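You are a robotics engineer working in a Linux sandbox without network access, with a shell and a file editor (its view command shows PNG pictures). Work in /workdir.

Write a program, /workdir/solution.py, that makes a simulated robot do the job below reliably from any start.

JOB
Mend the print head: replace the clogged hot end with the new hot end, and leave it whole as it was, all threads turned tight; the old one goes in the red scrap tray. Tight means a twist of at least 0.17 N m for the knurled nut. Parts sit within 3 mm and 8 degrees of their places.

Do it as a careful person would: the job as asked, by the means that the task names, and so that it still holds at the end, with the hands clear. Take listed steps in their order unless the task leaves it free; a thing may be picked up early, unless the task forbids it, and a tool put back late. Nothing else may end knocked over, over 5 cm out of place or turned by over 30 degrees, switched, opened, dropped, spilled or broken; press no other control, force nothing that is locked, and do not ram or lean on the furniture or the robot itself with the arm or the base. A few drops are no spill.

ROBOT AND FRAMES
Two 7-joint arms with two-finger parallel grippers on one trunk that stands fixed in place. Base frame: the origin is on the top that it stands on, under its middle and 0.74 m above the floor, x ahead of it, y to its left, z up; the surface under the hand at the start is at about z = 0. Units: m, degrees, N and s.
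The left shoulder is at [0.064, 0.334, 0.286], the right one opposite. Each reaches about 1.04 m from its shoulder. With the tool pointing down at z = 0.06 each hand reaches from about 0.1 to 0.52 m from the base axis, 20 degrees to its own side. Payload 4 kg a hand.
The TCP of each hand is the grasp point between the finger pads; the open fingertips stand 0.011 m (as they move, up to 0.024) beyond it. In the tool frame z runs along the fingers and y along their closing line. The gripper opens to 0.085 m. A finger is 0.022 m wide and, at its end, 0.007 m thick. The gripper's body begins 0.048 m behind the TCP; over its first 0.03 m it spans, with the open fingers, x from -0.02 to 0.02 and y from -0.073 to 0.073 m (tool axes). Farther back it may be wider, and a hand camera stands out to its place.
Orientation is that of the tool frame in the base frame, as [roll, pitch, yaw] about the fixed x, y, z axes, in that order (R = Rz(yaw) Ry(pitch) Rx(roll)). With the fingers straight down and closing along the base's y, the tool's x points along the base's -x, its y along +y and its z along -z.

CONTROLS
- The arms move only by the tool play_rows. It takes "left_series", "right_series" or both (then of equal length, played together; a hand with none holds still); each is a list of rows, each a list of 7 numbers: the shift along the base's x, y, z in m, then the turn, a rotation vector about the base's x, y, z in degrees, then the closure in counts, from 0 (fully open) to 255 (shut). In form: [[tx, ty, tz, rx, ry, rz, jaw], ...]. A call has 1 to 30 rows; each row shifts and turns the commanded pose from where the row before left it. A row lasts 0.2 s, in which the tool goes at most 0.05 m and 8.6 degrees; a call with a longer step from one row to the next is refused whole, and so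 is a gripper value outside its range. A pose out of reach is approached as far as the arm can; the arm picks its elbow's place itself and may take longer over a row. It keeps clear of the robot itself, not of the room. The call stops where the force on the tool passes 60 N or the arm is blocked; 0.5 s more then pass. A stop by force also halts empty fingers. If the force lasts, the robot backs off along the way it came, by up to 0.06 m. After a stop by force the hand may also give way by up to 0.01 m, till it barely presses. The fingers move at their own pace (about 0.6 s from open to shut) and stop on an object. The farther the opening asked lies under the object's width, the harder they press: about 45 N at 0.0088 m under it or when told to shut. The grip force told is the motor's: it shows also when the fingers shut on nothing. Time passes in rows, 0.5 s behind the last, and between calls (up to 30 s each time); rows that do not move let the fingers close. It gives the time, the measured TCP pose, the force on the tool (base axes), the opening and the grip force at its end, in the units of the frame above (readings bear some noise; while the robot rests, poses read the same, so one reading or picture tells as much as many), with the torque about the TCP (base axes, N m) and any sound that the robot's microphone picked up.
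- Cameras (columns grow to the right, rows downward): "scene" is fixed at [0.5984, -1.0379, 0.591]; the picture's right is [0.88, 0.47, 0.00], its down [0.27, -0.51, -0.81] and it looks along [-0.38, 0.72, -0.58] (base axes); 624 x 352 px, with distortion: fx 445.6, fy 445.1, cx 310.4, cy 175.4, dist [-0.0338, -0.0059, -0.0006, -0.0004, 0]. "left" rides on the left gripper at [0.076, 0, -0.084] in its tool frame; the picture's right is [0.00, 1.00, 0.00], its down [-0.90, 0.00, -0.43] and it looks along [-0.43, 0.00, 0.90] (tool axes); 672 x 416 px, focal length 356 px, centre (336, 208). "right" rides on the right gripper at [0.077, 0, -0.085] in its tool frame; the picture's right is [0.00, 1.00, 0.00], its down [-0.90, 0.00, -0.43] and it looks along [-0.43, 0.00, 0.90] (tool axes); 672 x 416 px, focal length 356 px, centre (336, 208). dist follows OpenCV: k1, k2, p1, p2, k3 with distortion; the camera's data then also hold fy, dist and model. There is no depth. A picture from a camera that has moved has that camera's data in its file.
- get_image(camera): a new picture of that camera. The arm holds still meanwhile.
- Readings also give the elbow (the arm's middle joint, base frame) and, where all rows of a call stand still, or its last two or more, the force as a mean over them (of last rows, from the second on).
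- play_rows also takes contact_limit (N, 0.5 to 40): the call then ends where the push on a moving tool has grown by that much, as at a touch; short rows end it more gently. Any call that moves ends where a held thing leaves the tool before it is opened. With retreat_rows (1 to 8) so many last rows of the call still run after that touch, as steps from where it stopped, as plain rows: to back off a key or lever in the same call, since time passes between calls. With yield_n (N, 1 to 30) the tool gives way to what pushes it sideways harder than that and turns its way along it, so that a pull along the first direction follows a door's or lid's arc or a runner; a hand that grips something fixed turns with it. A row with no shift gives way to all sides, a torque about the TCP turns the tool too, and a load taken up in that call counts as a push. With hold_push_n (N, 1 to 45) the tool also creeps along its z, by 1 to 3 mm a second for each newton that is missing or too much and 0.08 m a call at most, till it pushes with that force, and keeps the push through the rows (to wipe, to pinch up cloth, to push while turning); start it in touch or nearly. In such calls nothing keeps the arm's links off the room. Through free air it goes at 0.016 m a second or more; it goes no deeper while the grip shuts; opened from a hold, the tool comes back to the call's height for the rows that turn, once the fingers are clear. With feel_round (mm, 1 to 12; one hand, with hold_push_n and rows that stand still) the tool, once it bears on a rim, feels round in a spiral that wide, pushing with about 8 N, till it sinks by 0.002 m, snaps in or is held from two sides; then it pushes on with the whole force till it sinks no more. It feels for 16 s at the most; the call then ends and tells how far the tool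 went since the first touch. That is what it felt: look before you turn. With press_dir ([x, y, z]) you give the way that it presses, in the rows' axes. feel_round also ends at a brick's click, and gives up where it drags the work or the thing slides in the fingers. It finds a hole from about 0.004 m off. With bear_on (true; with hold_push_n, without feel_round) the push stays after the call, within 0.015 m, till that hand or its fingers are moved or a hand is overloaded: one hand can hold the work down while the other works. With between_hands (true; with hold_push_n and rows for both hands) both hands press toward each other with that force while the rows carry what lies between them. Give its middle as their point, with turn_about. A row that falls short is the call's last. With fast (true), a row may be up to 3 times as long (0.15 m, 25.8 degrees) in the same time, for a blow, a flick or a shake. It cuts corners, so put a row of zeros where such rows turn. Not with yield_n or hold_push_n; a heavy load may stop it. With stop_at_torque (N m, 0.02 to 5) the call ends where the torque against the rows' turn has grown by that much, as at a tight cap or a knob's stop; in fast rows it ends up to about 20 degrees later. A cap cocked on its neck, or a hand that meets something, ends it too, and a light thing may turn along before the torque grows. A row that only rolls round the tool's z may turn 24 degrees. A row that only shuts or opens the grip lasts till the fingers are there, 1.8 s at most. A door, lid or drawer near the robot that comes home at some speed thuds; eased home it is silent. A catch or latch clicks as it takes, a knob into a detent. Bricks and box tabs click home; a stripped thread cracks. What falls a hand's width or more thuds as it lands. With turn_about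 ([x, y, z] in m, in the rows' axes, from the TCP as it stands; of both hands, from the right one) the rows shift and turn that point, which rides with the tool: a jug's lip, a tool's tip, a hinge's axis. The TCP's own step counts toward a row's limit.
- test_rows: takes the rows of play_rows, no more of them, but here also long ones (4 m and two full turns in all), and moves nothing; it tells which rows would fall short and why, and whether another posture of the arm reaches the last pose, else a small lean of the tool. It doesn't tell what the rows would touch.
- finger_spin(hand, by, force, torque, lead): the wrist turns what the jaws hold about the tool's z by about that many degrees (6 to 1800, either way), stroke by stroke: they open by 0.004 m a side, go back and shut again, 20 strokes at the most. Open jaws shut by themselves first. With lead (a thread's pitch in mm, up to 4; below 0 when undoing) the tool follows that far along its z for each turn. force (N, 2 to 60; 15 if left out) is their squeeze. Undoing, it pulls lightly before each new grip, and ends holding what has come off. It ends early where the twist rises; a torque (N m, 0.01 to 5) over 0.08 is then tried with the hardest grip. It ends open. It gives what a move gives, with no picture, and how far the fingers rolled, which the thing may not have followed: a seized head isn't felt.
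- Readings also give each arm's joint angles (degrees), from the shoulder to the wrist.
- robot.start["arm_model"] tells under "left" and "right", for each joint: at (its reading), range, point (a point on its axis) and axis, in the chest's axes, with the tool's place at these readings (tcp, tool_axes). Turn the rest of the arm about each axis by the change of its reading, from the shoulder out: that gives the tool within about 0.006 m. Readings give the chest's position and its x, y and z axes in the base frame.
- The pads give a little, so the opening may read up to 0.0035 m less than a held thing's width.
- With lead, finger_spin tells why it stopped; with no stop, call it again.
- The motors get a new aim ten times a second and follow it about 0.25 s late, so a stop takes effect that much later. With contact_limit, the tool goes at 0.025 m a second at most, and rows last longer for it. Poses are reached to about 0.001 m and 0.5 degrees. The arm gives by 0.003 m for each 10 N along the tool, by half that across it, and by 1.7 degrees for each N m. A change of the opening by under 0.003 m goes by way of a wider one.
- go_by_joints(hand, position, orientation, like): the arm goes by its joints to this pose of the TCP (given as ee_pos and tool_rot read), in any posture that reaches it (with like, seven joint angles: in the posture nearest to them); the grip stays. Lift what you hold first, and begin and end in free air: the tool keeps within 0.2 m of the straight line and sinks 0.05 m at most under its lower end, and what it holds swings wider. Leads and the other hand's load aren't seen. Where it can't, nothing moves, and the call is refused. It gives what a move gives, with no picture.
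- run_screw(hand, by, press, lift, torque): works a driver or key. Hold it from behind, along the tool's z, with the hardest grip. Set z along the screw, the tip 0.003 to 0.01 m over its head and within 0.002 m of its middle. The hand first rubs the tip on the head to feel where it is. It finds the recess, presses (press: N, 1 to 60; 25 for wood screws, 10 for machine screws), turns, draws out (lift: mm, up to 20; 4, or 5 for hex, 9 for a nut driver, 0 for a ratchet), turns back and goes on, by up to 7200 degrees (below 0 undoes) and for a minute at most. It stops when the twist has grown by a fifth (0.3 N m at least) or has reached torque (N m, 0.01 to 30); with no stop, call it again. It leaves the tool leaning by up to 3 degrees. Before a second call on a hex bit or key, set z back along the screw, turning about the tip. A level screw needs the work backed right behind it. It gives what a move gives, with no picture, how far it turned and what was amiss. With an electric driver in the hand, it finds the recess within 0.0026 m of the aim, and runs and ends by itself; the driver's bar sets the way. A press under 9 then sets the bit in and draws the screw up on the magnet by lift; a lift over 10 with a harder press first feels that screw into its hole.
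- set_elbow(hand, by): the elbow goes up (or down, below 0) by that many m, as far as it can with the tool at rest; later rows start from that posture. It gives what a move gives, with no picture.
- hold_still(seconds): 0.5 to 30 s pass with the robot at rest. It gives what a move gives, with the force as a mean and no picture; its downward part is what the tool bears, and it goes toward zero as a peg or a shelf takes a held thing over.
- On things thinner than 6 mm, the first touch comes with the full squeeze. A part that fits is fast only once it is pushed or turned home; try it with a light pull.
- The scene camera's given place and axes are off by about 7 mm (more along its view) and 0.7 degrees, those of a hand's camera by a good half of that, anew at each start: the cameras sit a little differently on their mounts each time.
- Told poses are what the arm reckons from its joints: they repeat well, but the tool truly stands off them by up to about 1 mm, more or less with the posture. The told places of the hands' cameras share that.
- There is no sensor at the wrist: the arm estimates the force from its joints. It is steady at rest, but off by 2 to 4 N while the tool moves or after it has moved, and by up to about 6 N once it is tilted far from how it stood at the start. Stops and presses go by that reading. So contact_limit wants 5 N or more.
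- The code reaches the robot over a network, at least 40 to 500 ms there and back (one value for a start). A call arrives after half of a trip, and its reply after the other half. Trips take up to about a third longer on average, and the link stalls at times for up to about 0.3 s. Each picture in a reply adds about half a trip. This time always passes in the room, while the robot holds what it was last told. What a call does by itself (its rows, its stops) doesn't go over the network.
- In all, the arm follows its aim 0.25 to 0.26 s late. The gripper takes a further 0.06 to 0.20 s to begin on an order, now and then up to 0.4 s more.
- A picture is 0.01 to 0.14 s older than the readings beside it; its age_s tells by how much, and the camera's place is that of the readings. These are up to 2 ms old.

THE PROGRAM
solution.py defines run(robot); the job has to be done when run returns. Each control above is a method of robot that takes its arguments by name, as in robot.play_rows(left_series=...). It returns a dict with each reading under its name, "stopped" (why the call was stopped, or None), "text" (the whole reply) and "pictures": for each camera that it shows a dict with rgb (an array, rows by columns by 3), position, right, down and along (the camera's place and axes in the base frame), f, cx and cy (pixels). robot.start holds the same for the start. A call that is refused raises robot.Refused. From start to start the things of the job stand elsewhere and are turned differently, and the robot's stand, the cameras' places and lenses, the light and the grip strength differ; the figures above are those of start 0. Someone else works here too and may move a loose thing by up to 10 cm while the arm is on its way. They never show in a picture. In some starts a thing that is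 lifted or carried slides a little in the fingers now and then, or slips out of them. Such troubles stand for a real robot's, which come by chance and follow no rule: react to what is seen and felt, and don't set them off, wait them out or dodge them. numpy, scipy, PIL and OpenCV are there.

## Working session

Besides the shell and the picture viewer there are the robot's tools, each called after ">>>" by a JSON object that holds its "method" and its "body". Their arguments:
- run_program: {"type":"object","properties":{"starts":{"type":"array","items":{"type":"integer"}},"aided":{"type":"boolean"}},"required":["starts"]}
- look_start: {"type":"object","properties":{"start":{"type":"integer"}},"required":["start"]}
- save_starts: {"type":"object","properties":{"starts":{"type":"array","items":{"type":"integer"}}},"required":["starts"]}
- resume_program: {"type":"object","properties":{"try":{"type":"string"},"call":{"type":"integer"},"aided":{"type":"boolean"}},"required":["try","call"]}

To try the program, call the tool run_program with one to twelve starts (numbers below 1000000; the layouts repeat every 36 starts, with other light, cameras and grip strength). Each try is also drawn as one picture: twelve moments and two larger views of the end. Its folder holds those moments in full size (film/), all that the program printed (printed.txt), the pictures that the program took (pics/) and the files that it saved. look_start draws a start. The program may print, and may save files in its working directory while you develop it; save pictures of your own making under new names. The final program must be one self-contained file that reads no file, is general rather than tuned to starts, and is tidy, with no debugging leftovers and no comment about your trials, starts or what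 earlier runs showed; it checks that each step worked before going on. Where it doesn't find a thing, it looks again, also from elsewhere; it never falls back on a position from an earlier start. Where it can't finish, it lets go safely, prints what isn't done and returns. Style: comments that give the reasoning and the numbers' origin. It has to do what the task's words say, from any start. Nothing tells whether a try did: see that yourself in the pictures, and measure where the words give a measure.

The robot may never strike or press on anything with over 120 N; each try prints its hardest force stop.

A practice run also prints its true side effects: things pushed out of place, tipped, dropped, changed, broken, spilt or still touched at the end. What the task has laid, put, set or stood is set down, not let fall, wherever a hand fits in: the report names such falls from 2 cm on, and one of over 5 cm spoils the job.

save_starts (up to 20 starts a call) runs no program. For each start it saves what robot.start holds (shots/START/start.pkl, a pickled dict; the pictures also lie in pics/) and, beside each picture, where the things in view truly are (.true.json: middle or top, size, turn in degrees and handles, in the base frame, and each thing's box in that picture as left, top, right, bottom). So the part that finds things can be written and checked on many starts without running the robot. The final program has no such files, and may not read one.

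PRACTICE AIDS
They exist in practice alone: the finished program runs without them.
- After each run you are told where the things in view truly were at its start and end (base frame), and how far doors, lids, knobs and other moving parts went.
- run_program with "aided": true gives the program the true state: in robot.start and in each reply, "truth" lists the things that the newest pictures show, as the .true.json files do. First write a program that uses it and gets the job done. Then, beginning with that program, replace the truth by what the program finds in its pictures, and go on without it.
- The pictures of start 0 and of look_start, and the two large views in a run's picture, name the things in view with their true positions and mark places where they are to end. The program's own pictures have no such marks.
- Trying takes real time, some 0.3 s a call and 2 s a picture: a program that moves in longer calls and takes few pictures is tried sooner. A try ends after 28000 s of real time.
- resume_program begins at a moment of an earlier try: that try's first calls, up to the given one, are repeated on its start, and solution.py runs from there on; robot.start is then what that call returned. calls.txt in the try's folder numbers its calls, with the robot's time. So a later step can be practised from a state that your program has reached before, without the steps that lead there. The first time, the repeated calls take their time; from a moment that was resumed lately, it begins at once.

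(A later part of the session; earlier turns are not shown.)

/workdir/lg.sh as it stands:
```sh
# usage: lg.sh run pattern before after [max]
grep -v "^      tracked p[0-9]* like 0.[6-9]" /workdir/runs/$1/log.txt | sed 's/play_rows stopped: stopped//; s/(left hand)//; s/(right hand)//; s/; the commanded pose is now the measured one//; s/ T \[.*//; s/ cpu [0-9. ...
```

>>> {"method": "run_program", "body": {"starts": [1,3,10,17,22,31], "aided": true}}

```text
start 1: the program ran to its end; ended at 763 s after 246 calls; force stops 0; side effects: none; picture: runs/030_start1/film.png
truly, at the start (base frame, m): hot end middle [0.336, -0.237, 0.008], turned -99.0 degrees; hot end clamp middle [0.262, -0.279, 0.047], turned -45.0 degrees; head fan middle [0.262, -0.279, 0.065], turned -45.0 degrees; fan guard middle [0.262, -0.279, 0.077], turned -45.0 degrees; knurled nut middle [0.29, -0.279, 0.089], turned -45.0 degrees; knurled nut middle [0.233, -0.279, 0.089], turned -45.0 degrees; clogged hot end middle [0.256, -0.284, 0.044], turned -45.0 degrees; red scrap tray top [0.495, -0.512, 0.004], turned -45.0 degrees; print head leaflet middle [0.544, -0.167, 0.133], turned -34.0 degrees; scrap tray middle [0.495, -0.512, 0.011], turned -45.0 degrees
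truly, at the end (base frame, m): hot end middle [0.336, -0.237, 0.008], turned -99.0 degrees; hot end clamp middle [0.262, -0.279, 0.047], turned -45.0 degrees; head fan middle [0.262, -0.279, 0.066], turned -45.0 degrees; fan guard middle [0.262, -0.279, 0.078], turned -45.0 degrees; knurled nut middle [0.136, -0.153, 0.007], turned -41.0 degrees; knurled nut middle [0.207, -0.116, 0.007], turned -8.0 degrees; clogged hot end middle [0.256, -0.284, 0.044], turned -45.0 degrees; red scrap tray top [0.495, -0.512, 0.004], turned -45.0 degrees; print head leaflet middle [0.544, -0.167, 0.133], turned -34.0 degrees
Trouble: the first nut slipped out of the left hand.
Trouble: the second nut slipped out of the left hand.
The print head is mended and the clogged hot end is in the scrap tray.

start 3: the program ran to its end; ended at 1312 s after 546 calls; force stops 0; side effects: none; picture: runs/030_start3/film.png
truly, at the start (base frame, m): hot end middle [0.163, -0.293, 0.008], turned -6.0 degrees; hot end clamp middle [0.262, -0.279, 0.047], turned -45.0 degrees; head fan middle [0.262, -0.279, 0.065], turned -45.0 degrees; fan guard middle [0.262, -0.279, 0.077], turned -45.0 degrees; knurled nut middle [0.29, -0.279, 0.089], turned -45.0 degrees; knurled nut middle [0.233, -0.279, 0.089], turned -45.0 degrees; clogged hot end middle [0.256, -0.284, 0.044], turned -45.0 degrees; red scrap tray top [0.495, -0.512, 0.004], turned -45.0 degrees; print head leaflet middle [0.442, -0.144, 0.133], turned -61.0 degrees; scrap tray middle [0.495, -0.512, 0.011], turned -45.0 degrees
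truly, at the end (base frame, m): hot end middle [0.163, -0.293, 0.008], turned -6.0 degrees; hot end clamp middle [0.262, -0.279, 0.047], turned -45.0 degrees; head fan middle [0.262, -0.279, 0.066], turned -45.0 degrees; fan guard middle [0.262, -0.279, 0.078], turned -45.0 degrees; knurled nut middle [0.1, -0.189, 0.007], turned 128.0 degrees; knurled nut middle [0.207, -0.116, 0.007], turned 155.0 degrees; clogged hot end middle [0.256, -0.284, 0.044], turned -45.0 degrees; red scrap tray top [0.495, -0.512, 0.004], turned -45.0 degrees; print head leaflet middle [0.442, -0.144, 0.133], turned -61.0 degrees
Trouble: the first nut slipped out of the left hand.
Trouble: the first nut slipped out of the left hand.
Trouble: the first nut slipped out of the left hand.
Trouble: the second nut slipped out of the left hand.
Trouble: the second nut lay where no hand could take it.
Trouble: the left hand cannot get to [ 0.117 -0.14   0.05 ].
The print head is mended and the clogged hot end is in the scrap tray.
Trouble: the left hand cannot get to [0.364 0.118 0.34 ].
Trouble: the left hand cannot get to [0.364 0.118 0.34 ].
Trouble: the left hand cannot get to [0.364 0.118 0.34 ].
Trouble: the left hand cannot get to [0.364 0.118 0.34 ].
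Trouble: the left hand cannot get to [0.364 0.118 0.34 ].

start 10: the program ran to its end; ended at 738 s after 243 calls; force stops 0; side effects: none; picture: runs/030_start10/film.png
truly, at the start (base frame, m): hot end middle [0.267, -0.178, 0.008], turned 160.0 degrees; hot end clamp middle [0.262, -0.279, 0.047], turned -45.0 degrees; head fan middle [0.262, -0.279, 0.065], turned -45.0 degrees; fan guard middle [0.262, -0.279, 0.077], turned -45.0 degrees; knurled nut middle [0.29, -0.279, 0.089], turned -45.0 degrees; knurled nut middle [0.233, -0.279, 0.089], turned -45.0 degrees; clogged hot end middle [0.256, -0.284, 0.044], turned -45.0 degrees; red scrap tray top [0.392, -0.277, 0.004], turned -134.0 degrees; print head leaflet middle [0.529, -0.143, 0.133], turned -46.0 degrees; scrap tray middle [0.392, -0.277, 0.011], turned -134.0 degrees
truly, at the end (base frame, m): hot end middle [0.267, -0.178, 0.008], turned 160.0 degrees; hot end clamp middle [0.262, -0.279, 0.047], turned -45.0 degrees; head fan middle [0.262, -0.278, 0.066], turned -45.0 degrees; fan guard middle [0.262, -0.279, 0.078], turned -45.0 degrees; knurled nut middle [0.117, -0.171, 0.007], turned 123.0 degrees; knurled nut middle [0.226, -0.116, 0.007], turned -30.0 degrees; clogged hot end middle [0.256, -0.284, 0.044], turned -45.0 degrees; red scrap tray top [0.392, -0.277, 0.004], turned -134.0 degrees; print head leaflet middle [0.529, -0.143, 0.133], turned -46.0 degrees
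Trouble: the first nut slipped out of the left hand.
Trouble: the second nut slipped out of the left hand.
The print head is mended and the clogged hot end is in the scrap tray.

start 17: the program ran to its end; ended at 3728 s after 2336 calls; force stops 0; side effects: ph nut on the floor; picture: runs/030_start17/film.png
truly, at the start (base frame, m): hot end middle [0.234, -0.439, 0.008], turned -69.0 degrees; hot end clamp middle [0.262, -0.279, 0.047], turned -45.0 degrees; head fan middle [0.262, -0.279, 0.065], turned -45.0 degrees; fan guard middle [0.262, -0.279, 0.077], turned -45.0 degrees; knurled nut middle [0.29, -0.279, 0.089], turned -45.0 degrees; knurled nut middle [0.233, -0.279, 0.089], turned -45.0 degrees; clogged hot end middle [0.256, -0.284, 0.044], turned -45.0 degrees; red scrap tray top [0.417, -0.551, 0.004], turned 134.0 degrees; print head leaflet middle [0.489, -0.15, 0.133], turned -43.0 degrees; scrap tray middle [0.417, -0.551, 0.011], turned 134.0 degrees
truly, at the end (base frame, m): hot end middle [0.234, -0.439, 0.008], turned -69.0 degrees; hot end clamp middle [0.262, -0.278, 0.047], turned -45.0 degrees; head fan middle [0.261, -0.279, 0.066], turned -45.0 degrees; fan guard middle [0.261, -0.279, 0.078], turned -45.0 degrees; knurled nut middle [-0.002, -0.831, -0.733], turned -163.0 degrees; knurled nut middle [0.26, -0.171, 0.007], turned -23.0 degrees; clogged hot end middle [0.256, -0.284, 0.044], turned -45.0 degrees; red scrap tray top [0.417, -0.551, 0.004], turned 134.0 degrees; print head leaflet middle [0.489, -0.15, 0.133], turned -43.0 degrees
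Trouble: the first nut slipped out of the left hand.
Trouble: the second nut slipped out of the left hand.
Trouble: the second nut was not found.
Trouble: the second nut was not found.
Trouble: the second nut was not found.
Trouble: the second nut was not found.
Trouble: the second nut was not found.
Trouble: the second nut was not found.
Trouble: the second nut was not found.
Trouble: the second nut was not found.
Trouble: the second nut was not found.
Trouble: the second nut was not found.
Trouble: the second nut was not found.
Given up: a step failed twelve times. Not done: take off the second nut.

start 22: the program ran to its end; ended at 1127 s after 376 calls; force stops 0; side effects: none; picture: runs/030_start22/film.png
truly, at the start (base frame, m): hot end middle [0.268, -0.169, 0.008], turned -171.0 degrees; hot end clamp middle [0.262, -0.279, 0.047], turned -45.0 degrees; head fan middle [0.262, -0.279, 0.065], turned -45.0 degrees; fan guard middle [0.262, -0.279, 0.077], turned -45.0 degrees; knurled nut middle [0.29, -0.279, 0.089], turned -45.0 degrees; knurled nut middle [0.233, -0.279, 0.089], turned -45.0 degrees; clogged hot end middle [0.256, -0.284, 0.044], turned -45.0 degrees; red scrap tray top [0.495, -0.512, 0.004], turned -45.0 degrees; print head leaflet middle [0.415, -0.05, 0.133], turned -51.0 degrees; scrap tray middle [0.495, -0.512, 0.011], turned -45.0 degrees
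truly, at the end (base frame, m): hot end middle [0.268, -0.169, 0.008], turned -171.0 degrees; hot end clamp middle [0.262, -0.279, 0.047], turned -45.0 degrees; head fan middle [0.262, -0.279, 0.066], turned -45.0 degrees; fan guard middle [0.261, -0.279, 0.078], turned -45.0 degrees; knurled nut middle [0.206, -0.116, 0.007], turned 172.0 degrees; knurled nut middle [0.335, -0.189, 0.007], turned -21.0 degrees; clogged hot end middle [0.256, -0.284, 0.044], turned -45.0 degrees; red scrap tray top [0.495, -0.512, 0.004], turned -45.0 degrees; print head leaflet middle [0.415, -0.05, 0.133], turned -51.0 degrees
Trouble: the first nut slipped out of the left hand.
Trouble: the second nut slipped out of the left hand.
Trouble: the second nut was missed by the fingers.
The print head is mended and the clogged hot end is in the scrap tray.

start 31: the program ran to its end; ended at 788 s after 256 calls; force stops 0; side effects: none; picture: runs/030_start31/film.png
truly, at the start (base frame, m): hot end middle [0.368, -0.355, 0.008], turned -71.0 degrees; hot end clamp middle [0.226, -0.243, 0.047], turned -45.0 degrees; head fan middle [0.226, -0.243, 0.065], turned -45.0 degrees; fan guard middle [0.226, -0.243, 0.077], turned -45.0 degrees; knurled nut middle [0.255, -0.243, 0.089], turned -45.0 degrees; knurled nut middle [0.198, -0.243, 0.089], turned -45.0 degrees; clogged hot end middle [0.22, -0.249, 0.044], turned -45.0 degrees; red scrap tray top [0.414, -0.468, 0.004], turned 110.0 degrees; print head leaflet middle [0.459, -0.094, 0.133], turned -36.0 degrees; scrap tray middle [0.414, -0.468, 0.011], turned 110.0 degrees
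truly, at the end (base frame, m): hot end middle [0.368, -0.355, 0.008], turned -71.0 degrees; hot end clamp middle [0.226, -0.243, 0.047], turned -45.0 degrees; head fan middle [0.226, -0.243, 0.066], turned -45.0 degrees; fan guard middle [0.226, -0.243, 0.078], turned -45.0 degrees; knurled nut middle [0.299, -0.153, 0.007], turned -125.0 degrees; knurled nut middle [0.226, -0.136, 0.007], turned -8.0 degrees; clogged hot end middle [0.22, -0.249, 0.044], turned -45.0 degrees; red scrap tray top [0.414, -0.468, 0.004], turned 110.0 degrees; print head leaflet middle [0.459, -0.094, 0.133], turned -36.0 degrees
Trouble: the first nut slipped out of the left hand.
Trouble: the second nut slipped out of the left hand.
The print head is mended and the clogged hot end is in the scrap tray.
```

```bash
cd /workdir; ./lg.sh 030_start3 "DROP first" 0 42 | grep -v "elbow" | cut -c1-170; echo ......; ./lg.sh 030_start3 "cannot get to . 0.117" 12 60 | cut -c1-230
```

```text
DROP first nut [-19.4, -6.4, 121.2] y63.0 t0.3
PRINT Trouble: the first nut slipped out of the left hand.
examine p24 first nut True 0.76 [342, -225, 11] y-100 t88 TRUE [342, -225, 11] y-101.0 t90
grip first nut left [-63.74   0.62   0.04   1.26  -0.94  53.24] to [92.9, -170.8, 12.1] y-90.0 t90.0
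check first nut [335.0, -224.0, 10.8] y-100.3 t88.4 | seat [33.2, 110.3, -70.5] y-55.4 t88.4
shut #175 0.022 44.0
lift first nut w 0.022 [-7.0, -0.0, 24.83] lean -90.0 roll 0.0
hold first nut [-7.08, -0.0, 24.6] lean -90.6 roll -0.0 like 0.83
place [92.9, -170.8, 12.1] y-90.0 t90.0 3930
hold first nut [-6.98, -0.0, 24.4] lean -90.6 roll -0.0 like 0.83
#184 t498 play_rows stopped in row 10 : touch [0.0996, -0.171, 0.0359] w 0.022 F [-0.4, 0.0, 1.4]
lower short -0.7 off [-1.  -0.5]
grip first nut left [-59.45   0.58   0.03 -43.06  25.41  59.45] to [99.9, -188.8, 0.0] y90.0 t0.0
check first nut [93.4, -171.3, 12.1] y-90.4 t90.0 | seat [-175.1, -23.1, -69.2] y-45.4 t90.0
shut #211 0.022 43.6
lift first nut w 0.022 [0.76, 0.0, 34.18] lean -40.0 roll 0.0
hold first nut [1.04, -0.02, 33.74] lean -39.0 roll 0.0 like 0.85
place [99.9, -188.8, 0.0] y90.0 t0.0 2361
#216 t537 play_rows stopped in row 15 : the held thing left the tool [0.1198, -0.1797, 0.0595] w 0.0 F [-1.3, -1.8, 1.3]
PRINT Trouble: the first nut slipped out of the left hand.
examine p36 first nut True 0.84 [94, -172, 7] y62 t0 TRUE [94, -172, 7] y157.0 t0
grip first nut left [-86.13   0.5    0.03   0.    -0.    58.46] to [315.9, -188.8, 0.0] y-60.0 t0.0
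check first nut [94.4, -172.2, -0.0] y62.3 t0.0 | seat [-173.8, -23.0, -81.3] y107.3 t0.0
shut #271 0.0241 43.6
lift first nut w 0.0241 [0.0, -0.0, 26.73] lean 0.0 roll -0.0
hold first nut [-0.02, 0.01, 25.45] lean 0.5 roll 0.0 like 0.73
place [207.9, -116.8, 0.0] y60.0 t0.0 2361
hold first nut [-0.03, 0.05, 25.53] lean 0.6 roll -0.0 like 0.77
#280 t639 play_rows stopped in row 8 : touch [0.2086, -0.1171, 0.0264] w 0.0241 F [-0.5, 0.6, 1.0]
lower short 0.8 off [ 0.  -0.2]
STEP 4 take_off second nut call 282 t 641
......
#490 t1228 play_rows stopped in row 9 : touch [0.1369, -0.1246, 0.029] w 0.0227 F [-1.0, -2.6, 3.3]
lower short -0.0 off [-0.5 -0.3]
grip second nut left [-102.48    0.59    0.04   29.5    27.01  132.48] to [117.9, -170.8, 0.0] y-30.0 t0.0
check second nut [126.2, -128.3, 12.1] y-60.9 t90.0 | seat [-222.3, -9.5, -69.2] y-15.9 t90.0
shut #505 0.022 43.4
lift second nut w 0.022 [3.03, -0.0, 34.27] lean 50.0 roll -0.0
hold second nut [-3.29, 0.02, 42.9] lean 50.2 roll -0.0 like 0.72
place [99.9, -170.8, 0.0] y-30.0 t0.0 2191
#510 t1259 play_rows the left upper arm leant on something, up to 39 N; hardest press of base, trunk or arm so far: 34 N; stops so far: 1; stopped in row 14 : the arm was blocked (upper arm on something outside
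elbow left by 0.200 stray 43 usual -3 [ 0.0995 -0.1457  0.0539]
#511 t1263 set_elbow left hand out of reach, approached as far as the arm can: row 1; hardest press of base, trunk or arm so far: 34 N; stops so far: 1 [0.0994, -0.1456, 0.054] w 0.022 F [-0.5, -2.7, 0.6]
elbow after 30 [0.0994, -0.1456, 0.054]
PRINT Trouble: the left hand cannot get to [ 0.117 -0.14   0.05 ].
#512 t1264 hold_still hardest press of base, trunk or arm so far: 34 N; stops so far: 1 [0.1245, -0.6947, 0.3399] w 0.0343 F [-0.6, 1.6, -1.6]
hold second nut [1.8, -0.04, 34.12] lean 50.0 roll 0.0 like 0.66
place [99.9, -188.8, 0.0] y-30.0 t0.0 2191
elbow left by 0.033 stray 30 usual -3 [ 0.0995 -0.1456  0.0539]
#515 t1266 set_elbow left hand out of reach, approached as far as the arm can: row 1; hardest press of base, trunk or arm so far: 34 N; stops so far: 1 [0.0995, -0.1456, 0.0539] w 0.022 F [-0.4, -2.6, 0.7]
elbow after 30 [0.0995, -0.1456, 0.0539]
#516 t1268 play_rows hardest press of base, trunk or arm so far: 34 N; stops so far: 1 [0.112, -0.1669, 0.0484] w 0.022 F [-0.3, -2.6, 1.4]
#517 t1269 hold_still hardest press of base, trunk or arm so far: 34 N; stops so far: 1 [0.1244, -0.6948, 0.3399] w 0.0343 F [-1.2, 1.3, -1.5]
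hold second nut [1.39, 0.01, 34.48] lean 49.2 roll 0.0 like 0.73
#519 t1271 play_rows hardest press of base, trunk or arm so far: 34 N; stops so far: 1 [0.1123, -0.1667, 0.0264] w 0.022 F [-1.3, -3.9, 1.1]
#520 t1274 play_rows hardest press of base, trunk or arm so far: 34 N; stops so far: 1; stopped in row 7 : touch [0.1127, -0.1668, 0.0238] w 0.022 F [-0.8, -3.5, 2.4]
lower short 0.5 off [0.6 0.2]
#521 t1275 play_rows hardest press of base, trunk or arm so far: 34 N; stops so far: 1 [0.1127, -0.1668, 0.0238] w 0.0343 F [-0.9, -3.6, 1.7]
#522 t1276 play_rows hardest press of base, trunk or arm so far: 34 N; stops so far: 1 [0.117, -0.1587, 0.0434] w 0.0343 F [-0.6, -3.5, 1.2]
PRINT The print head is mended and the clogged hot end is in the scrap tray.
STEP 5 withdraw call 522 t 1276
elbow left by 0.044 stray 30 usual 1 [ 0.117  -0.1587  0.0434]
#524 t1278 set_elbow hardest press of base, trunk or arm so far: 34 N; stops so far: 1 [0.1169, -0.1589, 0.0436] w 0.0343 F [-0.7, -3.4, 1.2]
elbow after 16 [0.1169, -0.1589, 0.0436]
#525 t1280 play_rows the left upper arm leant on something, up to 49 N; hardest press of base, trunk or arm so far: 35 N; stops so far: 2; stopped in row 5 : the arm was blocked (upper arm on something outside)
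elbow left by 0.200 stray 29 usual 0 [ 0.1469 -0.1451  0.1055]
#526 t1281 set_elbow left hand out of reach, approached as far as the arm can: row 1; hardest press of base, trunk or arm so far: 35 N; stops so far: 2 [0.1469, -0.1451, 0.1055] w 0.0343 F [-1.0, -3.2, 0.4]
elbow after 29 [0.1469, -0.1451, 0.1055]
PRINT Trouble: the left hand cannot get to [0.364 0.118 0.34 ].
elbow left by 0.038 stray 29 usual 0 [ 0.1469 -0.1451  0.1055]
#528 t1283 set_elbow left hand out of reach, approached as far as the arm can: row 1; hardest press of base, trunk or arm so far: 35 N; stops so far: 2 [0.147, -0.145, 0.1053] w 0.0343 F [-1.0, -3.1, 0.9]
elbow after 28 [0.147, -0.145, 0.1053]
#529 t1284 play_rows the left upper arm leant on something, up to 37 N; hardest press of base, trunk or arm so far: 35 N; stops so far: 3; stopped in row 3 : the arm was blocked (upper arm on something outside)
elbow left by 0.200 stray 32 usual -1 [ 0.1349 -0.1553  0.1214]
#530 t1286 set_elbow left hand out of reach, approached as far as the arm can: row 1; hardest press of base, trunk or arm so far: 35 N; stops so far: 3 [0.1348, -0.1553, 0.1213] w 0.0343 F [0.0, -3.7, 2.0]
elbow after 32 [0.1348, -0.1553, 0.1213]
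PRINT Trouble: the left hand cannot get to [0.364 0.118 0.34 ].
elbow left by 0.044 stray 32 usual -1 [ 0.1348 -0.1553  0.1213]
#532 t1287 set_elbow left hand out of reach, approached as far as the arm can: row 1; hardest press of base, trunk or arm so far: 35 N; stops so far: 3 [0.1348, -0.1553, 0.1213] w 0.0343 F [0.0, -3.7, 1.9]
elbow after 32 [0.1348, -0.1553, 0.1213]
#533 t1288 play_rows the left upper arm leant on something, up to 34 N; hardest press of base, trunk or arm so far: 35 N; stops so far: 4; stopped in row 3 : the arm was blocked (upper arm on something outside)
elbow left by 0.200 stray 36 usual -2 [ 0.1238 -0.1645  0.134 ]
#534 t1289 set_elbow left hand out of reach, approached as far as the arm can: row 1; hardest press of base, trunk or arm so far: 35 N; stops so far: 4 [0.1238, -0.1645, 0.1339] w 0.0343 F [-0.3, -2.9, 2.1]
elbow after 36 [0.1238, -0.1645, 0.1339]
PRINT Trouble: the left hand cannot get to [0.364 0.118 0.34 ].
elbow left by 0.050 stray 36 usual -2 [ 0.1238 -0.1645  0.1339]
#536 t1290 set_elbow left hand out of reach, approached as far as the arm can: row 1; hardest press of base, trunk or arm so far: 35 N; stops so far: 4 [0.1238, -0.1645, 0.1339] w 0.0343 F [-0.2, -3.0, 2.0]
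elbow after 36 [0.1238, -0.1645, 0.1339]
#537 t1292 play_rows the left upper arm leant on something, up to 23 N; hardest press of base, trunk or arm so far: 35 N; stops so far: 5; stopped in row 3 : the arm was blocked (upper arm on something outside)
elbow left by 0.200 stray 39 usual -3 [ 0.1132 -0.1736  0.1487]
#538 t1294 set_elbow left hand out of reach, approached as far as the arm can: row 1; hardest press of base, trunk or arm so far: 35 N; stops so far: 5 [0.1132, -0.1734, 0.1487] w 0.0343 F [-0.6, -2.2, 0.3]
elbow after 38 [0.1132, -0.1734, 0.1487]
PRINT Trouble: the left hand cannot get to [0.364 0.118 0.34 ].
elbow left by 0.053 stray 38 usual -3 [ 0.1132 -0.1734  0.1487]
#540 t1299 set_elbow left hand out of reach, approached as far as the arm can: row 1; hardest press of base, trunk or arm so far: 35 N; stops so far: 5 [0.1132, -0.1734, 0.1487] w 0.0343 F [-0.2, -2.1, 0.3]
elbow after 37 [0.1132, -0.1734, 0.1487]
#541 t1302 play_rows the left upper arm leant on something, up to 43 N; hardest press of base, trunk or arm so far: 35 N; stops so far: 6; stopped in row 5 : the arm was blocked (upper arm on something outside)
elbow left by 0.200 stray 40 usual -4 [ 0.1212 -0.1734  0.1758]
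#542 t1306 set_elbow left hand out of reach, approached as far as the arm can: row 1; hardest press of base, trunk or arm so far: 35 N; stops so far: 6 [0.1213, -0.1733, 0.1757] w 0.0343 F [0.0, -2.2, 0.2]
elbow after 19 [0.1213, -0.1733, 0.1757]
PRINT Trouble: the left hand cannot get to [0.364 0.118 0.34 ].
#544 t1308 play_rows hardest press of base, trunk or arm so far: 35 N; stops so far: 6 [0.1973, -0.1257, 0.2261] w 0.0343 F [-1.2, -2.3, 0.1]
elbow left by 0.001 stray 9 usual -3 [ 0.1973 -0.1257  0.2261]
#545 t1309 set_elbow hardest press of base, trunk or arm so far: 35 N; stops so far: 6 [0.1974, -0.1259, 0.2257] w 0.0343 F [-0.7, -1.5, 0.1]
elbow after 9 [0.1974, -0.1259, 0.2257]
```

```bash
cd /workdir && ls && cat mk.sh && wc -l src/*.py && cat src/10_geom.py src/20_models.py src/25_things.py
```

```text
cal0.pkl
cal1.pkl
dbg.py
dev.py
e1.py
e2.py
e3.py
e4.py
e5.py
e6.py
e7.py
e8.py
e9.py
ex1.py
h1.py
h2.py
h3.py
ins.py
lg.sh
lib0.py
m1.py
m2.py
m3.py
m4.py
meas.py
mk.sh
mont.py
o10.py
o11.py
o111.py
o12.py
o13.py
o2.py
o3.py
o4.py
o44.py
o5.py
o6.py
o7.py
o8.py
o84.py
o9.py
pa.sh
pics
plan.py
pv.py
runs
sh.py
sh2.py
shots
solution.py
src
src_bak1
src_bak2
src_bak3
src_bak4
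start0
sub.py
t1.py
t2.py
t3.py
t4.py
t5.py
t6.py
t7.py
t8.py
tab.py
th.py
v
wl.py
x1.py
x2.py
x3.py
x4.py
x5.py
x6.py
xdrop.py
xnut.py
#!/bin/bash
# usage: mk.sh [extra files]   builds solution.py with the development hooks
cd /workdir; cat src/*.py dbg.py "$@" > solution.py; cd /tmp && python3 -c "import sys; sys.path.insert(0,'/workdir'); import solution"
   100 src/10_geom.py
    95 src/20_models.py
    88 src/25_things.py
   314 src/30_vision.py
    75 src/35_survey.py
   209 src/40_arm.py
   275 src/45_room.py
   115 src/50_mover.py
   206 src/55_finder.py
   247 src/60_handler.py
   283 src/70_job.py
  2007 total
import contextlib
import functools
import itertools

import cv2
import numpy as np
from scipy import ndimage
from scipy.spatial import ConvexHull
from scipy.spatial.transform import Rotation

MM = 0.001
UP = np.array([0.0, 0.0, 1.0])


class Trouble(Exception):
    """A step did not work; the caller may try it again."""


class OutOfReach(Trouble):
    """A hand has no way to where it was wanted."""


# ---------------------------------------------------------------------------
# Poses: 4x4 matrices, metres and degrees
# ---------------------------------------------------------------------------

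def shift(x=0.0, y=0.0, z=0.0):
    pose = np.eye(4)
    pose[:3, 3] = x, y, z
    return pose


def turn(x=0.0, y=0.0, z=0.0):
    """The turn by a rotation vector in degrees."""
    pose = np.eye(4)
    pose[:3, :3] = cv2.Rodrigues(np.radians([x, y, z]))[0]
    return pose


def nudge(six):
    """A small motion: three shifts in mm, then a rotation vector in degrees."""
    pose = turn(*six[3:])
    pose[:3, 3] = np.asarray(six[:3]) * MM
    return pose


def inverse(pose):
    return np.linalg.inv(pose)


def apply(pose, points):
    """Points moved by a pose, or by each of a stack of poses."""
    if pose.ndim > 2:
        return points @ pose[..., :3, :3].swapaxes(-1, -2) + pose[..., None, :3, 3]
    return points @ pose[:3, :3].T + pose[:3, 3]


def raised(pose, by):
    return shift(z=by) @ pose


def at_height(pose, z):
    return raised(pose, z - pose[2, 3])


def turn_between(a, b):
    """Rotation vector (base axes, degrees) that takes pose a's axes to b's."""
    return Rotation.from_matrix(b[:3, :3] @ a[:3, :3].T).as_rotvec(degrees=True)


def wrap(degrees, period=360.0):
    return (degrees + period / 2) % period - period / 2


def bearing(vector):
    return np.degrees(np.arctan2(vector[1], vector[0]))


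def tilt(pose):
    """Angle of a pose's z axis from straight up."""
    return np.degrees(np.arccos(np.clip(pose[2, 2], -1, 1)))


def apart(a, b):
    """Level distance between poses."""
    return np.linalg.norm(a[..., :2, 3] - b[..., :2, 3], axis=-1)


def angle_between(a, b):
    return np.degrees(np.arccos(np.clip(((a * b)[..., :3, :3].sum(axis=(-1, -2)) - 1) / 2, -1, 1)))


def unit(vectors):
    return vectors / (np.linalg.norm(vectors, axis=-1, keepdims=True) + 1e-12)


def best_first(entries):
    return sorted(entries, key=lambda entry: -entry[0])


# ---------------------------------------------------------------------------
# Shapes. Sizes are in mm, measured in the hand cameras' pictures.
# ---------------------------------------------------------------------------

def rectangle(x0, x1, y0, y1):
    return np.array([[x0, y0], [x1, y0], [x1, y1], [x0, y1]], float)


def circle(radius, x=0.0, y=0.0, corners=24):
    angles = np.arange(corners) * 2 * np.pi / corners
    return np.c_[x + radius * np.cos(angles), y + radius * np.sin(angles)]


def edge_samples(a, b, face_a, face_b, smooth=False):
    """Rows of (point, direction, the two faces' normals, smooth), 1.5 mm apart."""
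    count = int(np.clip(np.linalg.norm(b - a) / (1.5 * MM), 1, 36))
    points = a + np.outer((np.arange(count) + 0.5) / count, b - a)
    return np.c_[points, np.tile([*unit(b - a), *face_a, *face_b, smooth], (count, 1))]


class Prism:
    """An anticlockwise outline drawn out from low to high along an axis.

    The outline is in (x, y) for the axis z and in (x, z) for the axis y. A prism
    that is not sharp hides what is behind it but offers no edges to fit.
    """

    def __init__(self, colour, outline, low, high, axis='z', sharp=True):
        order = [0, 1, 2] if axis == 'z' else [0, 2, 1]
        count = len(outline)
        ends = [np.c_[outline, np.full(count, h)][:, order] * MM for h in (low, high)]
        step = np.roll(outline, -1, axis=0) - outline
        walls = unit(np.c_[step[:, 1], -step[:, 0], np.zeros(count)][:, order])
        cap = UP[order]
        self.colour = colour
        self.corners = np.vstack(ends)
        self.planes = np.unique(ConvexHull(self.corners).equations.round(7), axis=0)
        self.edges = []
        for i in range(count if sharp else 0):
            j = (i + 1) % count
            self.edges += [
                edge_samples(ends[0][i], ends[0][j], walls[i], -cap),
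                edge_samples(ends[1][i], ends[1][j], walls[i], cap),
                edge_samples(ends[0][j], ends[1][j], walls[i], walls[j], walls[i] @ walls[j] > 0.8)]

    def hides(self, eye, points):
        """Whether the sight lines to the points pass through it, 0.2 mm deep or more."""
        normals = self.planes[:, :3]
        height = points @ normals.T + self.planes[:, 3] + 0.2 * MM
        climb = (eye - points) @ normals.T
        cut = -height / np.where(np.abs(climb) < 1e-12, 1e-12, climb)
        enters = np.where(climb < 0, cut, 0).max(axis=1)
        leaves = np.where(climb >= 0, cut, 1).min(axis=1)
        return enters < leaves


def mark(outline, z, facing=1):
    """Edges of a hole, ring or label on a level face."""
    points = np.c_[outline, np.full(len(outline), z)] * MM
    return [edge_samples(a, b, facing * UP, facing * UP)
            for a, b in zip(points, np.roll(points, -1, axis=0))]


class Shape:
    """A rigid thing made of prisms, with marks on its faces."""

    def __init__(self, prisms, marks=()):
        self.prisms = prisms
        self.edges = np.vstack([e for p in prisms for e in p.edges] + [e for m in marks for e in m])
        self.corners = np.vstack([p.corners for p in prisms])
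        self.splits = np.cumsum([len(p.corners) for p in prisms])[:-1]
        self.lows = np.array([p.corners.min(axis=0) for p in prisms])
        self.highs = np.array([p.corners.max(axis=0) for p in prisms])
        self.low, self.high = self.lows.min(axis=0), self.highs.max(axis=0)

    def far_to_near(self, eye):
        """The prisms' order for painting: upward if they are a stack, else by distance."""
        middles = (self.lows + self.highs) / 2
        if np.ptp(middles[:, 2]) > 5 * MM:
            return np.argsort(-np.abs(middles[:, 2] - eye[2]))
        return np.argsort(-np.linalg.norm(middles - eye, axis=1))

    def hides(self, eye, points):
        return np.any([p.hides(eye, points) for p in self.prisms], axis=0)

    def visible_edges(self, eye):
        """Points and directions of the edges seen from the eye, all in its own frame."""
        sight = eye - self.edges[:, :3]
        front_a = (sight * self.edges[:, 6:9]).sum(axis=1) > 0
        front_b = (sight * self.edges[:, 9:12]).sum(axis=1) > 0
        edges = self.edges[np.where(self.edges[:, 12] > 0, front_a != front_b, front_a | front_b)]
        edges = edges[~self.hides(eye, edges[:, :3])]
        return edges[:, :3], edges[:, 3:6]


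ANY, PALE, DARK, YELLOW, TEAL, BLUE, RED, BROWN = range(1, 9)


def square(half):
    return rectangle(-half, half, -half, half)


def hot_end_shape(fin_colour, block_colour, nozzle):
    """Origin under the middle of the eight fins; the nozzle points along -y."""
    fins = [Prism(fin_colour, rectangle(-11, 11, y - 1.05, y + 1.05), 0, 16)
            for y in range(-14, 15, 4)]
    return Shape(fins + [
        Prism(fin_colour, circle(5, 0, 8, 12), -15, 15, 'y', sharp=False),
        Prism(fin_colour, circle(5, 0, 8, 12), 15, 21.8, 'y'),
        Prism(fin_colour, circle(7, 0, 8), 21.8, 25.4, 'y'),
        Prism(BLUE, circle(3.3, 0, 8, 12), 25.4, 29.3, 'y'),
        Prism(block_colour, rectangle(-9.4, 9.4, -31.3, -19.9), 1, 15),
        nozzle])


STUDS = [(-20, -20), (20, 20)]
CORNER_HOLES = [circle(3, x, y, 12) for x in (-20, 20) for y in (-20, 20)]

NEW_HOT_END = hot_end_shape(RED, BLUE, Prism(ANY, circle(3.5, 0, 8, 6), -38, -31.3, 'y', sharp=False))
OLD_HOT_END = hot_end_shape(BROWN, DARK, Prism(DARK, circle(7.5, 0, 8, 8), -45, -31.3, 'y', sharp=False))
NUT = Shape([Prism(YELLOW, circle(12.1), 4.8, 13.3), Prism(YELLOW, circle(5.5), 0, 4.8),
             Prism(None, circle(5.5), 13.3, 14, sharp=False)],
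            [mark(circle(2.95), 14), mark(circle(2.95), 0, -1)])
GUARD = Shape([Prism(YELLOW, square(25), 0, 9)],
              [mark(outline, z, facing) for z, facing in ((9, 1), (0, -1))
               for outline in CORNER_HOLES + [circle(22.1, corners=60)]])
FAN = Shape([Prism(DARK, square(24.9), 0, 15)] + [Prism(ANY, circle(11), z, z + 0.1, sharp=False) for z in (0, 14.9)],
            [mark(outline, z, facing) for z, facing in ((15, 1), (0, -1))
             for outline in CORNER_HOLES + [circle(23.1, corners=60), circle(10.1, corners=40)]])
# The clamp is a bridge: two cheeks and two cross pieces with a window between them.
CLAMP = Shape([Prism(None, np.array([[-25.9, 0], [-15.5, 0], [-15.5, 16.5], [15.5, 16.5], [15.5, 0],
                                     [25.9, 0], [25.9, 22], [-25.9, 22]]), -25.9, 25.9, 'y')]
              + [Prism(TEAL, rectangle(x, x + 10.4, -25.9, 25.9), 0, 22, sharp=False) for x in (-25.9, 15.5)]
              + [Prism(TEAL, rectangle(-15.5, 15.5, y, y + 14.9), 16.5, 22, sharp=False) for y in (-25.9, 11)],
              [mark(rectangle(-15.4, 15.4, -11, 11), 22), mark(rectangle(-15.4, 15.4, -11, 11), 16.5, -1)]
              + [mark(circle(3.2, *stud, 12), z, facing) for stud in STUDS for z, facing in ((22, 1), (0, -1))])
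TRAY = Shape([Prism(RED, rectangle(-49, 49, -64, 64), 0, 22)])
TRAY_FLOOR = 4 * MM

# Heights of the parts' undersides in the assembled head, and of the studs' tips.
HOT_END_Z, CLAMP_Z, FAN_Z, GUARD_Z, NUT_Z, STUD_TIP_Z = 36, 36, 58, 73, 82, 92

# The head's frame lies on the table under its middle, x along the rail. Only what
# looks the same after half a turn is modelled; the old hot end tells the way round.
CARRIAGE_PRISMS = ([Prism(DARK, rectangle(x, x + 88, -9.8, 9.8), 3, 23) for x in (-130, 42)]
                   + [Prism(ANY, rectangle(-42, 42, -50, 50), 26, 30, sharp=False),
                      Prism(TEAL, square(26), 30, CLAMP_Z)])
BOLTS = [mark(circle(3.6, x, y, 12), 33.7) for x in (-33.8, 33.8) for y in (-22, 22)]
CARRIAGE = Shape(CARRIAGE_PRISMS, BOLTS)
HEAD = Shape(CARRIAGE_PRISMS
             + [Prism(TEAL, square(26), CLAMP_Z, FAN_Z, sharp=False),
                Prism(DARK, square(25), FAN_Z, GUARD_Z, sharp=False),
                Prism(YELLOW, square(25), GUARD_Z, NUT_Z)]
             + [Prism(YELLOW, circle(12.1, *stud), NUT_Z + 4.8, NUT_Z + 13.3) for stud in STUDS],
             BOLTS + [mark(outline, NUT_Z) for outline in CORNER_HOLES + [circle(22.1, corners=60)]]
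             + [mark(circle(2.95, *stud, 12), NUT_Z + 14) for stud in STUDS])
STUD_SHAPE = Shape([Prism(ANY, circle(2.5, *stud, 8), CLAMP_Z, STUD_TIP_Z) for stud in STUDS])

# The leaflet is an A3 sheet that leans back; its frame is the middle of its foot.
SHEET = Shape([Prism(ANY, rectangle(-210, 210, 0, 297), -4, 0)])
SHEET_LEAN = turn(x=62)


def tip_reach(opening):
    """How far the fingertips stand beyond the TCP: they swing on links of 57 mm."""
    return np.sqrt(0.05715 ** 2 - (opening / 2 - 0.0052) ** 2) - 0.0325


def finger_prisms(outline, inner, outer, sharp=True):
    return [Prism(ANY, outline, inner, outer, 'y', sharp), Prism(ANY, outline, -outer, -inner, 'y', sharp)]


def finger_shape(opening):
    """The two pads in the tool's frame, exactly, and roughly the links behind them."""
    tip, gap = tip_reach(opening) / MM, opening / 2 / MM
    pad = np.array([[-10.9, -37.4], [10.9, -37.4], [10.9, -4.2], [9.7, -1.2],
                    [6.7, 0], [-6.7, 0], [-9.7, -1.2], [-10.9, -4.2]]) + [0, tip]
    return Shape(finger_prisms(pad, gap, gap + 6.7)
                 + finger_prisms(rectangle(-8, 8, tip - 40, tip - 9), gap + 7, gap + 14, False)
                 + finger_prisms(rectangle(-14, 14, tip - 70, tip - 43), gap + 1, gap + 26, False)
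                 + finger_prisms(rectangle(-14, 14, tip - 70, tip - 46), gap + 26, gap + 60, False))
```

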